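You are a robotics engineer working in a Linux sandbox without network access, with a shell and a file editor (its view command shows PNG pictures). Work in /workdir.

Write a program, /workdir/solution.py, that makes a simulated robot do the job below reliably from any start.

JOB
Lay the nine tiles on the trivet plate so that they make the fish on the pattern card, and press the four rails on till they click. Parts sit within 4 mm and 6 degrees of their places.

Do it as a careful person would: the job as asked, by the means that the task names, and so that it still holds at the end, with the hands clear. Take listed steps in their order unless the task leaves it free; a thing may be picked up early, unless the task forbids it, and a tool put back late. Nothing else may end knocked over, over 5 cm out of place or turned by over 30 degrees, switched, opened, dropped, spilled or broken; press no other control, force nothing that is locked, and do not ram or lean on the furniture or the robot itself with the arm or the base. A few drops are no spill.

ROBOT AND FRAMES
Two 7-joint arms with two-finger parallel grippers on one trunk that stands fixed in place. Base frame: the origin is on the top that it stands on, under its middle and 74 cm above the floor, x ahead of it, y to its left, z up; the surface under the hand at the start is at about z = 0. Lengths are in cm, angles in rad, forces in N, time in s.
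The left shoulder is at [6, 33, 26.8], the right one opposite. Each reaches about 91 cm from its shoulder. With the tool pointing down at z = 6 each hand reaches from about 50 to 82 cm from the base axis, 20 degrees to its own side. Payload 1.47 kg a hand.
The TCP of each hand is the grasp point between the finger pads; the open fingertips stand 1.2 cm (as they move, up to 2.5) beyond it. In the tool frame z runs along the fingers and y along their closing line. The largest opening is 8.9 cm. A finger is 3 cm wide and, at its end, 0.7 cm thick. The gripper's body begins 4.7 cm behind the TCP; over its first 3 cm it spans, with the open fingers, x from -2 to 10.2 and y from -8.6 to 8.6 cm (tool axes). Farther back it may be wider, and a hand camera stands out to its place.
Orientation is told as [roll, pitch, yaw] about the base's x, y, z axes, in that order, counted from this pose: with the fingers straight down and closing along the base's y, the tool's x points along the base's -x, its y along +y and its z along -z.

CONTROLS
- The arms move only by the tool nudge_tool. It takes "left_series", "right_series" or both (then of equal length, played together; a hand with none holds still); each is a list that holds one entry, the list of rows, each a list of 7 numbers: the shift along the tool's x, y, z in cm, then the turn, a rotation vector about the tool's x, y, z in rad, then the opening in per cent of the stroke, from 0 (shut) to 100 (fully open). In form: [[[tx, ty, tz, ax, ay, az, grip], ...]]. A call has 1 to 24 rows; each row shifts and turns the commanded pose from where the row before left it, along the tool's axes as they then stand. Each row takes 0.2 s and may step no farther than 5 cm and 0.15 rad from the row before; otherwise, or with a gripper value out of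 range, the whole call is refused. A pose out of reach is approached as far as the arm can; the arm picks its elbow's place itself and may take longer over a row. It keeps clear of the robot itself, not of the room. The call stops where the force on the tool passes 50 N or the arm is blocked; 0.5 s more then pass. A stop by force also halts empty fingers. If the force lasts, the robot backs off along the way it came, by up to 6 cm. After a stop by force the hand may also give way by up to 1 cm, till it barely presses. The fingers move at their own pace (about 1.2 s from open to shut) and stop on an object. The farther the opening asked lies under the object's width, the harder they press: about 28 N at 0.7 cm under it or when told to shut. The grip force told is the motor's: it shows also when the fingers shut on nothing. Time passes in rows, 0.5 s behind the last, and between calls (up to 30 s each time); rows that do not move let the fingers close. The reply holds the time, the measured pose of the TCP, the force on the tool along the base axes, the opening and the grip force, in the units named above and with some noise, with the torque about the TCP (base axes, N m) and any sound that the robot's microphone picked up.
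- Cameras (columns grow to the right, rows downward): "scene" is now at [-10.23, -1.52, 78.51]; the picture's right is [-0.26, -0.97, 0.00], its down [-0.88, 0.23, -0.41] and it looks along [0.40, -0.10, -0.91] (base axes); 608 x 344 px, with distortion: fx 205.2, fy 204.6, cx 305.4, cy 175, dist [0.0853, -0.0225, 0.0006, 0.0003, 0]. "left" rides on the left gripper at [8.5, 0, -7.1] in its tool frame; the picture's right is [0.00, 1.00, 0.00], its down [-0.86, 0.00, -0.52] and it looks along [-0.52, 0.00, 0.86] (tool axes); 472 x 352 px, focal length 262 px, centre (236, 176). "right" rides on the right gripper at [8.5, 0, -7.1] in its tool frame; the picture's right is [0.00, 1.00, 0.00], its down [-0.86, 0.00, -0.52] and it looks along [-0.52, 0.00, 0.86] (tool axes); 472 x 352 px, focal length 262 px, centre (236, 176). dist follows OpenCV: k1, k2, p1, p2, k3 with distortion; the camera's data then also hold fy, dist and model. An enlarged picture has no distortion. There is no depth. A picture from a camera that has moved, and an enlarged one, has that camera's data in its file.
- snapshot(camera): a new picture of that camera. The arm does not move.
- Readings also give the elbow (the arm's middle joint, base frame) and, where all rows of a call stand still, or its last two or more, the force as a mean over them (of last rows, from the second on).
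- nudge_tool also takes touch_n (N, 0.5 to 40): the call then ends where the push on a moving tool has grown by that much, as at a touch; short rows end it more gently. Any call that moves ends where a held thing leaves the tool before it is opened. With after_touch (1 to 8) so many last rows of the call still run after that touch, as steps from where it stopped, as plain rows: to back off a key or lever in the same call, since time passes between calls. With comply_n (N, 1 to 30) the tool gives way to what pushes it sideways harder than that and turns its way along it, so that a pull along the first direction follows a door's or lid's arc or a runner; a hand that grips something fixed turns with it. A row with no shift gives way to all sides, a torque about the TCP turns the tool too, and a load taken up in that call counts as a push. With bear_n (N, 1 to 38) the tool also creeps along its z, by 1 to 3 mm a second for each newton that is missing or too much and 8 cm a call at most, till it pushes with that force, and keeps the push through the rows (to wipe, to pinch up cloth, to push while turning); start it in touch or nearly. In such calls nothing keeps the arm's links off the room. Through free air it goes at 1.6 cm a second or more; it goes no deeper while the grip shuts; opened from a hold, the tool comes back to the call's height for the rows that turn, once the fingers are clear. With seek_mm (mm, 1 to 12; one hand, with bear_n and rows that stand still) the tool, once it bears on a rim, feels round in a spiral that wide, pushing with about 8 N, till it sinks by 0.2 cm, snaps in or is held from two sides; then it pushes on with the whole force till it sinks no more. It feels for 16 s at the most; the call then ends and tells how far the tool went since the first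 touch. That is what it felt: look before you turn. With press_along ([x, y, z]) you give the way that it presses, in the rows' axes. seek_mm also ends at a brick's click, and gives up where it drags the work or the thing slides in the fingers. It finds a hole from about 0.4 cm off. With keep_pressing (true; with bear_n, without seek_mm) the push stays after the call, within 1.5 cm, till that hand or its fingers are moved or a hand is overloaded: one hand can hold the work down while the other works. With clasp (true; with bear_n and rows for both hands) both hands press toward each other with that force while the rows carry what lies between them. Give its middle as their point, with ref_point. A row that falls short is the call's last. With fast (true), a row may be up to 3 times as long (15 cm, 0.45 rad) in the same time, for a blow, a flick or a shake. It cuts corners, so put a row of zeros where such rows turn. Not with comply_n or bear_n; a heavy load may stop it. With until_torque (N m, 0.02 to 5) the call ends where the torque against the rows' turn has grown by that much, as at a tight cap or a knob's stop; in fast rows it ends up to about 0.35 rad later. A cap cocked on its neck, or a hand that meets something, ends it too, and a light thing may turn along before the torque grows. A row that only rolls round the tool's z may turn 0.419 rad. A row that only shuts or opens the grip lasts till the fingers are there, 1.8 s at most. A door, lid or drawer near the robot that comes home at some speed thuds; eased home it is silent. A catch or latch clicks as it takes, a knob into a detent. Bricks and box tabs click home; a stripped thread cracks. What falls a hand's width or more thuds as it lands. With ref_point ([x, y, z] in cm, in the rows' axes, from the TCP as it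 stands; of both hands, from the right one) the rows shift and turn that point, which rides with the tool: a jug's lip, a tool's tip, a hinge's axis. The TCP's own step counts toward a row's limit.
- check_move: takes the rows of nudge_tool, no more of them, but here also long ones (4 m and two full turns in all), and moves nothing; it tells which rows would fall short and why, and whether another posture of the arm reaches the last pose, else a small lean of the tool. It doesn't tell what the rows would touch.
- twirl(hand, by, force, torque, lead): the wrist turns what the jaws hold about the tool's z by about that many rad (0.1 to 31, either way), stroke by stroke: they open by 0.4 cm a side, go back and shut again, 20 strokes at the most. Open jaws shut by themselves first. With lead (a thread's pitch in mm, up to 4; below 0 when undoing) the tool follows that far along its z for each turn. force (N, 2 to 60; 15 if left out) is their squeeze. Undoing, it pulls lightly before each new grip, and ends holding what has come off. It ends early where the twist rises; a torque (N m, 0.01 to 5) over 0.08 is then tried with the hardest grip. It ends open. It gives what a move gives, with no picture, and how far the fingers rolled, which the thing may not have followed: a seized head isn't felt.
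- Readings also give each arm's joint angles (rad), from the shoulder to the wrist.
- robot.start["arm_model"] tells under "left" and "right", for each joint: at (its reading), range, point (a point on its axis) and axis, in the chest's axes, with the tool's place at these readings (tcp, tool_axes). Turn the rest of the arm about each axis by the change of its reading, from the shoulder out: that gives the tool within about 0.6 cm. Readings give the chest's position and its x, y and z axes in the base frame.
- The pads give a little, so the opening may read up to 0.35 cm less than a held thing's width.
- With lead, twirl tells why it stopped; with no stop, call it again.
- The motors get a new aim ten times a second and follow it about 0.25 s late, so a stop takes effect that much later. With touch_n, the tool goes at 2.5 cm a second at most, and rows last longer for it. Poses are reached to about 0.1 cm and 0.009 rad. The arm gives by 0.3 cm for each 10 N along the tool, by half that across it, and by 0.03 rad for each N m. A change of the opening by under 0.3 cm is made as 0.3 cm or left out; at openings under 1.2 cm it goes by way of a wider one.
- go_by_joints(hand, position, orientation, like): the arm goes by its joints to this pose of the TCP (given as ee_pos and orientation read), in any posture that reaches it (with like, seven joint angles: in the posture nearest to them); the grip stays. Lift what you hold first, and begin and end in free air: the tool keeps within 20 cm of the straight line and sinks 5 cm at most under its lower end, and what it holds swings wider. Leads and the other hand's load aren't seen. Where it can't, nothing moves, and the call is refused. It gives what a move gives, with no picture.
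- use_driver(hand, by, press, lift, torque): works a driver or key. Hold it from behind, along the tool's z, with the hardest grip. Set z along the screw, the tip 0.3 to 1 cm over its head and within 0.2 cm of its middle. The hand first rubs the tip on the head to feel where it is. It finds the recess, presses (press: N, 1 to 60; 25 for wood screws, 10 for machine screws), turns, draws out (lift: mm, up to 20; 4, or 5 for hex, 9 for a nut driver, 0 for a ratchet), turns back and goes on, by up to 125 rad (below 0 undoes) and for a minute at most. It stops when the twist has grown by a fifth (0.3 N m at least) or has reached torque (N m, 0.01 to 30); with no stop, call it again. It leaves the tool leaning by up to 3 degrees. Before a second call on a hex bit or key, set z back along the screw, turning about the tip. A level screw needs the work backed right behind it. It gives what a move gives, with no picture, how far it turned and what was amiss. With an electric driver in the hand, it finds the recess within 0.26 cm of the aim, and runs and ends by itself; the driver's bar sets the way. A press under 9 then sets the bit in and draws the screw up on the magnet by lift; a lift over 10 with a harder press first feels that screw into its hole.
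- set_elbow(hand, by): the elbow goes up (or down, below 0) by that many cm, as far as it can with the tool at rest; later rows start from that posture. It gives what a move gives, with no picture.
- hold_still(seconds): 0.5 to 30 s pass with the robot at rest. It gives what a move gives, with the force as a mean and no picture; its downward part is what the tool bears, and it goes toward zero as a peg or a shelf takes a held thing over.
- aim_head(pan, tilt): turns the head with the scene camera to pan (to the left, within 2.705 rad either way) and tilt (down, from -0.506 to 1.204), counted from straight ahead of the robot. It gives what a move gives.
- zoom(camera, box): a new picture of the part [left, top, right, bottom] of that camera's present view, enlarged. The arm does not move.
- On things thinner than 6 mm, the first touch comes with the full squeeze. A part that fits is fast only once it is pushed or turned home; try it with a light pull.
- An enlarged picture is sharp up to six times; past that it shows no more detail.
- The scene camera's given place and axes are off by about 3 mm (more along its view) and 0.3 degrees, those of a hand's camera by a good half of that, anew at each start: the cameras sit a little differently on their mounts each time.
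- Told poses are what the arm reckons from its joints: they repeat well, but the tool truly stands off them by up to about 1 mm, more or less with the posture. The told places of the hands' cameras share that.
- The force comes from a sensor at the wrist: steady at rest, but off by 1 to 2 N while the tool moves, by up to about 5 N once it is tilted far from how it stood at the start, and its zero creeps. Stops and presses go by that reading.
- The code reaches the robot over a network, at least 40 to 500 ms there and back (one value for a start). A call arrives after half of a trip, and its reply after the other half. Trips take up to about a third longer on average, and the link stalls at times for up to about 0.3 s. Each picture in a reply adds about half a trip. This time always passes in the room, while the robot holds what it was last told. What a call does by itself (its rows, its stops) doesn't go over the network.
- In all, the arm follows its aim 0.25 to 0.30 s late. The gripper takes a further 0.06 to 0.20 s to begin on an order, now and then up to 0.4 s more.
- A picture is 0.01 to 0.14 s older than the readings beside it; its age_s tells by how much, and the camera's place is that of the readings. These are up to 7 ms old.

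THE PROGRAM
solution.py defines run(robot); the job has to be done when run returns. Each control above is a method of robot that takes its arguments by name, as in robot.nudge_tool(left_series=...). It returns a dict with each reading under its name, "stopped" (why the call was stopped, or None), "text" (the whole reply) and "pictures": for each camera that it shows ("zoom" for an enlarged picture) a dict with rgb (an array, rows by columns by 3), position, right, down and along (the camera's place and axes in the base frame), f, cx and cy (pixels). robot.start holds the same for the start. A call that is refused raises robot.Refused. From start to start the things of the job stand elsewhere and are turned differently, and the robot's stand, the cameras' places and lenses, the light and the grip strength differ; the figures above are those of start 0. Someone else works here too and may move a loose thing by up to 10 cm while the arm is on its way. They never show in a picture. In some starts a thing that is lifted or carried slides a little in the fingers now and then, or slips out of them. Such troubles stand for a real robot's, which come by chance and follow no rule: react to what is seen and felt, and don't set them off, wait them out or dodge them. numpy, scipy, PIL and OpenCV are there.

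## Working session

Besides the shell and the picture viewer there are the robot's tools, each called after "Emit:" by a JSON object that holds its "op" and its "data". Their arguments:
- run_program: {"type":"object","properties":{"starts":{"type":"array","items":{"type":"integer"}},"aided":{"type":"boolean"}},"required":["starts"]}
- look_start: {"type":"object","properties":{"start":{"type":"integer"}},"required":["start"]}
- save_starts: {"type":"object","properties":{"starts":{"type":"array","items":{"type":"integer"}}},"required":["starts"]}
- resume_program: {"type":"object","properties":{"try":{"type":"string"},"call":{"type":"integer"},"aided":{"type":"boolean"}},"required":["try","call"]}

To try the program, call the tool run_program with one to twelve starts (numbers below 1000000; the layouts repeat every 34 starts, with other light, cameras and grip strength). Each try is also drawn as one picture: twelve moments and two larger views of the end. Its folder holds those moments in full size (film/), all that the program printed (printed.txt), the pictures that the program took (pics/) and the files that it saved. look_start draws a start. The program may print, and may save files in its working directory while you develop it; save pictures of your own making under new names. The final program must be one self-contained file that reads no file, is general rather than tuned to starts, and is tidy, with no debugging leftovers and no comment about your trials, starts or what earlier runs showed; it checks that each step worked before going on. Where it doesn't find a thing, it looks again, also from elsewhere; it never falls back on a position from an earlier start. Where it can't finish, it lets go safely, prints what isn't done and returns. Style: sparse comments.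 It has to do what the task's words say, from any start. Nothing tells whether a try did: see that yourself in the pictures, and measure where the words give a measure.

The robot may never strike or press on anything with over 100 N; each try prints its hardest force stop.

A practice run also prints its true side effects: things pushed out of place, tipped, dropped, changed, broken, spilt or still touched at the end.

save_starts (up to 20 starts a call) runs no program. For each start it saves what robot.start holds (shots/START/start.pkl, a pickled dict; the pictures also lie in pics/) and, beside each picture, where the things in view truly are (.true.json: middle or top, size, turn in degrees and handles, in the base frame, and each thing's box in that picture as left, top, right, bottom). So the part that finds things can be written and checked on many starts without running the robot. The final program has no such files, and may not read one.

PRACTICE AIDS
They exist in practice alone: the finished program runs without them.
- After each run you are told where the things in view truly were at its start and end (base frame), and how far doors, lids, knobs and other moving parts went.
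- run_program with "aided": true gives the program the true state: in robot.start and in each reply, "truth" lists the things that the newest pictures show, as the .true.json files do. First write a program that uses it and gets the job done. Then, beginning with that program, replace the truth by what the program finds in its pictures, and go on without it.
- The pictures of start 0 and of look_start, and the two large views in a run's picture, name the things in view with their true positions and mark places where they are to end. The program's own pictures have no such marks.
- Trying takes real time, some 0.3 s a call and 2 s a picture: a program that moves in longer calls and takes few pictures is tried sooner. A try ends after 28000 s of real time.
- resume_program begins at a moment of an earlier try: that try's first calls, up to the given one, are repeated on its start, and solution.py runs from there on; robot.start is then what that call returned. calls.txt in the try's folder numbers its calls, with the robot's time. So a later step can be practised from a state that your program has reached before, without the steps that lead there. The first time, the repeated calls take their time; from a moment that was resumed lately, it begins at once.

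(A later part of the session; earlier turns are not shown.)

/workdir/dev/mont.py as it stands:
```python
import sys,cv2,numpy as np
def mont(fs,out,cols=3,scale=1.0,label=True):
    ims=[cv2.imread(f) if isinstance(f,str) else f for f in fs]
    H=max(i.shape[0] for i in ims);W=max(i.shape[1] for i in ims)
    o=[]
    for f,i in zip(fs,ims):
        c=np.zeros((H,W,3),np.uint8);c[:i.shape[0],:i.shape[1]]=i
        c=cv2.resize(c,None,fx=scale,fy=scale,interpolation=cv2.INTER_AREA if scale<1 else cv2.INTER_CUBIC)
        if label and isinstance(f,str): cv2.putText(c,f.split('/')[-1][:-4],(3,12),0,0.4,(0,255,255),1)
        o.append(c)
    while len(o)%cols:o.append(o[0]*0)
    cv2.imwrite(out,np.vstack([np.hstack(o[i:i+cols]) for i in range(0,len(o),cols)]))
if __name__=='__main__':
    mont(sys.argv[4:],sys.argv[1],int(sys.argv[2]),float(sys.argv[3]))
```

View /workdir/tmp/m.png

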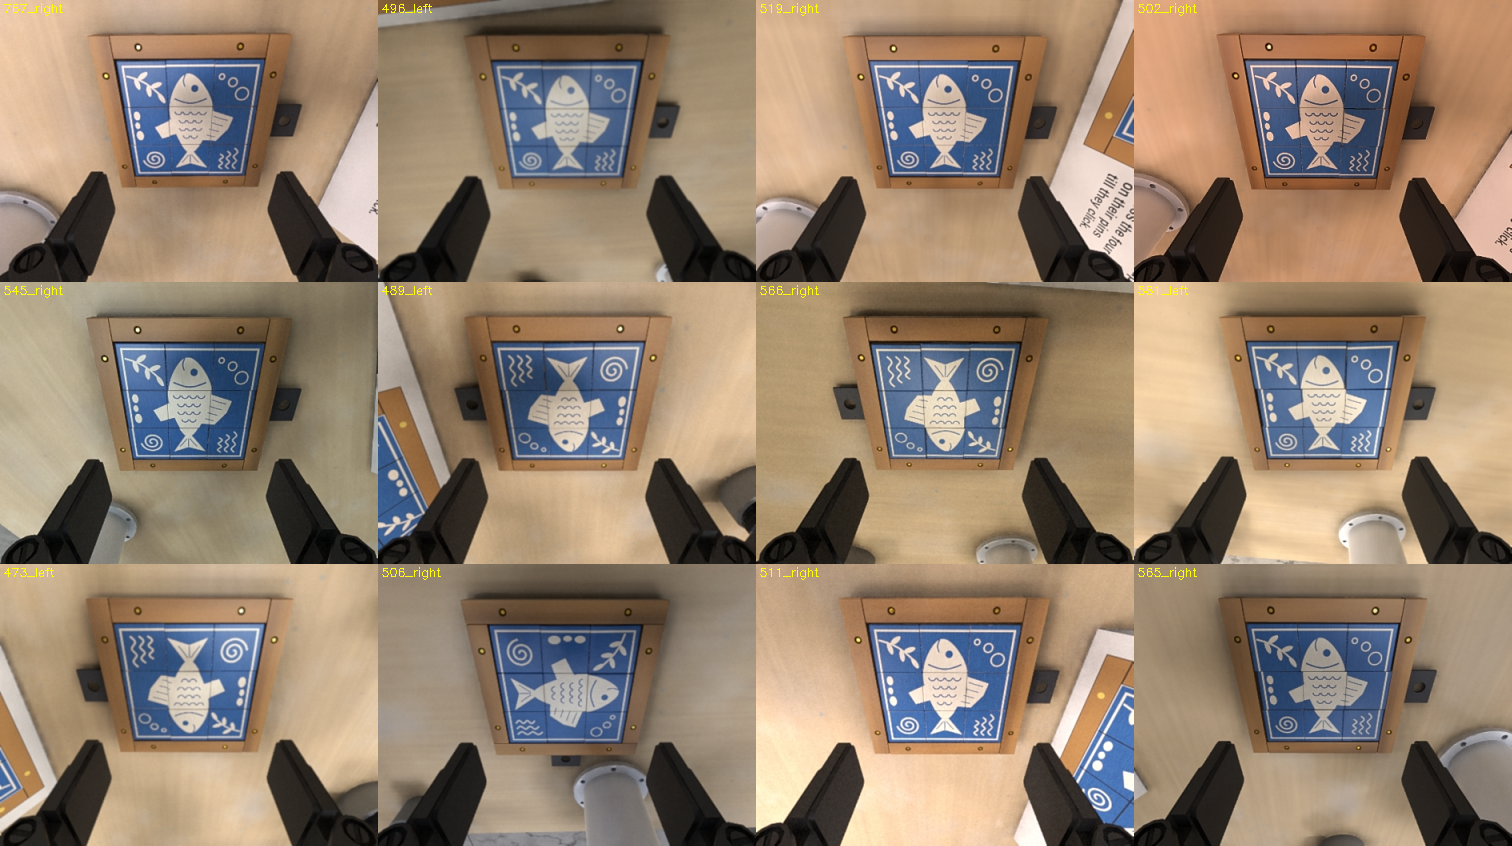

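```bash
cd /workdir && wc -l runs/064_start159/calls.txt; tail -130 runs/064_start159/calls.txt | cut -c1-170; ls runs/064_start159/pics | grep png | tail -50
```

```text
712 runs/064_start159/calls.txt
583 990.3 s nudge_tool
584 994.0 s go_by_joints
585 994.1 s snapshot
586 995.4 s nudge_tool
587 998.5 s nudge_tool
588 1000.4 s nudge_tool
589 1005.2 s nudge_tool
590 1005.3 s snapshot
591 1006.7 s nudge_tool
592 1007.5 s nudge_tool
593 1010.0 s nudge_tool
594 1011.6 s nudge_tool
595 1012.8 s nudge_tool
596 1014.4 s nudge_tool
597 1015.9 s go_by_joints
598 1016.0 s snapshot
599 1019.3 s nudge_tool
600 1020.7 s go_by_joints
601 1021.7 s nudge_tool
602 1025.1 s nudge_tool
603 1026.7 s nudge_tool
604 1028.4 s nudge_tool
605 1030.0 s nudge_tool
606 1031.2 s nudge_tool
607 1032.5 s nudge_tool
608 1033.3 s nudge_tool
609 1035.6 s nudge_tool
610 1036.9 s go_by_joints
611 1037.0 s snapshot
612 1039.9 s nudge_tool
613 1042.1 s go_by_joints
614 1042.2 s snapshot
615 1043.2 s nudge_tool
616 1045.9 s nudge_tool
617 1047.5 s nudge_tool
618 1049.5 s nudge_tool
619 1050.4 s nudge_tool
620 1052.0 s nudge_tool
621 1054.0 s go_by_joints
622 1054.1 s snapshot
623 1057.7 s nudge_tool
624 1059.0 s go_by_joints
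625 1059.1 s snapshot
626 1060.1 s nudge_tool
627 1062.8 s nudge_tool
628 1064.6 s nudge_tool
629 1066.4 s nudge_tool
630 1067.3 s nudge_tool
631 1069.2 s nudge_tool
632 1070.6 s go_by_joints
633 1070.8 s snapshot
634 1073.5 s nudge_tool
635 1075.5 s go_by_joints
636 1075.6 s snapshot
637 1076.8 s nudge_tool
638 1079.4 s nudge_tool
639 1081.3 s nudge_tool
640 1083.3 s nudge_tool
641 1084.2 s nudge_tool
642 1085.8 s nudge_tool
643 1087.6 s go_by_joints
644 1087.7 s snapshot
645 1090.4 s nudge_tool
646 1091.7 s go_by_joints
647 1091.8 s snapshot
648 1092.8 s nudge_tool
649 1093.7 s nudge_tool
650 1096.3 s nudge_tool
651 1098.1 s nudge_tool
652 1100.0 s nudge_tool
653 1100.8 s nudge_tool
654 1102.5 s nudge_tool
655 1103.7 s go_by_joints
656 1103.8 s snapshot
657 1107.8 s nudge_tool
658 1112.2 s go_by_joints
659 1112.3 s snapshot
660 1113.4 s nudge_tool
661 1116.3 s nudge_tool
662 1118.2 s nudge_tool
663 1123.0 s nudge_tool
664 1123.9 s nudge_tool
665 1127.5 s nudge_tool
666 1128.5 s nudge_tool
667 1129.5 s nudge_tool
668 1130.6 s nudge_tool
669 1132.3 s go_by_joints
670 1132.4 s snapshot
671 1133.5 s nudge_tool
672 1136.6 s nudge_tool
673 1138.5 s nudge_tool
674 1143.3 s nudge_tool
675 1143.4 s snapshot
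676 1144.8 s nudge_tool
677 1146.3 s nudge_tool
678 1147.4 s nudge_tool
679 1147.5 s snapshot
680 1148.8 s nudge_tool
681 1150.5 s nudge_tool
682 1151.5 s nudge_tool
683 1151.6 s snapshot
684 1152.9 s nudge_tool
685 1153.8 s nudge_tool
686 1154.6 s nudge_tool
687 1155.4 s nudge_tool
688 1156.9 s nudge_tool
689 1157.8 s nudge_tool
690 1157.9 s snapshot
691 1159.2 s nudge_tool
692 1161.4 s nudge_tool
693 1163.0 s nudge_tool
694 1164.0 s nudge_tool
695 1165.8 s nudge_tool
696 1167.1 s go_by_joints
697 1167.2 s snapshot
698 1170.3 s nudge_tool
699 1171.5 s go_by_joints
700 1172.4 s nudge_tool
701 1175.8 s nudge_tool
702 1177.5 s nudge_tool
703 1179.1 s nudge_tool
704 1180.7 s nudge_tool
705 1181.9 s nudge_tool
706 1183.1 s nudge_tool
707 1184.0 s nudge_tool
708 1186.0 s nudge_tool
709 1187.3 s go_by_joints
710 1187.5 s snapshot
711 1190.9 s go_by_joints
712 1193.4 s go_by_joints
449_left.png
452_left.png
457_left.png
466_left.png
480_left.png
483_left.png
492_left.png
495_left.png
506_left.png
512_right.png
522_right.png
524_right.png
529_right.png
535_right.png
539_right.png
543_right.png
547_right.png
551_right.png
557_right.png
569_right.png
572_right.png
578_right.png
586_right.png
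600_right.png
603_right.png
612_right.png
615_right.png
624_right.png
627_right.png
636_right.png
639_right.png
644_right.png
652_right.png
666_right.png
669_right.png
677_right.png
680_right.png
688_right.png
691_right.png
700_right.png
703_right.png
712_right.png
715_right.png
727_right.png
732_right.png
736_right.png
740_right.png
747_right.png
754_right.png
767_right.png
```

```bash
cd /workdir && p=runs/064_start159/pics; python dev/mont.py tmp/m2.png 4 0.8 $p/492_left.png $p/495_left.png $p/506_left.png $p/512_right.png $p/522_right.png $p/524_right.png $p/529_right.png $p/535_right.png $p/539_right.png $p/543_right.png $p/547_right.png $p/551_right.png $p/557_right.png $p/569_right.png $p/572_right.png $p/578_right.png; cat runs/06[34]_start*/printed.txt | sed -E 's/tile [0-9]/tile N/' | sort | uniq -c; grep -l "not in the fingers" runs/06[34]_start*/printed.txt | wc -l; python -m py_compile solution.py && wc -l solution.py; grep -n -E "open\(|pickle|imwrite|truth|DEV" solution.py
```

```text
      1 Setback: a long rail is not in the fingers.
      1 Setback: a short rail does not go onto its pins.
      3 Setback: a short rail is not in the fingers.
      2 Setback: a short rail is not where it was seen.
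      2 Setback: the fingers did not get down round tile N.
      6 Setback: there is no room to push tile N.
      1 Setback: tile N could not be carried: None.
     21 Setback: tile N is not in the fingers.
     24 The fish is laid and the four rails are pressed on.
14
2263 solution.py
```

View /workdir/tmp/m2.png

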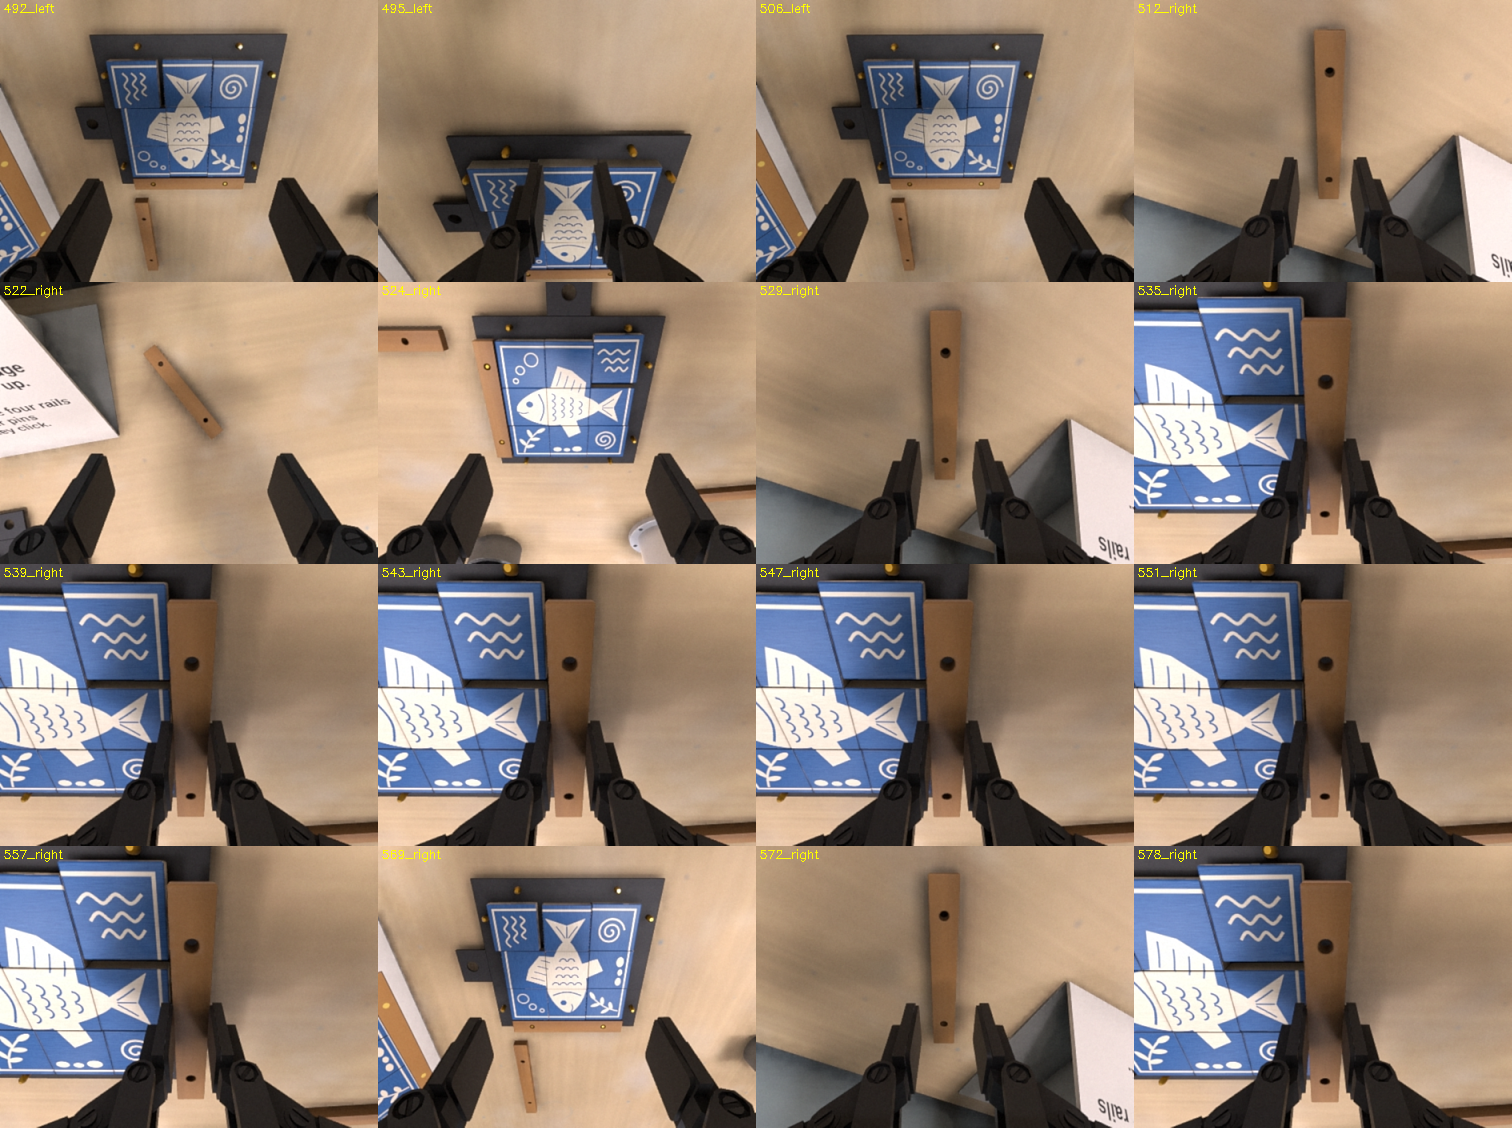

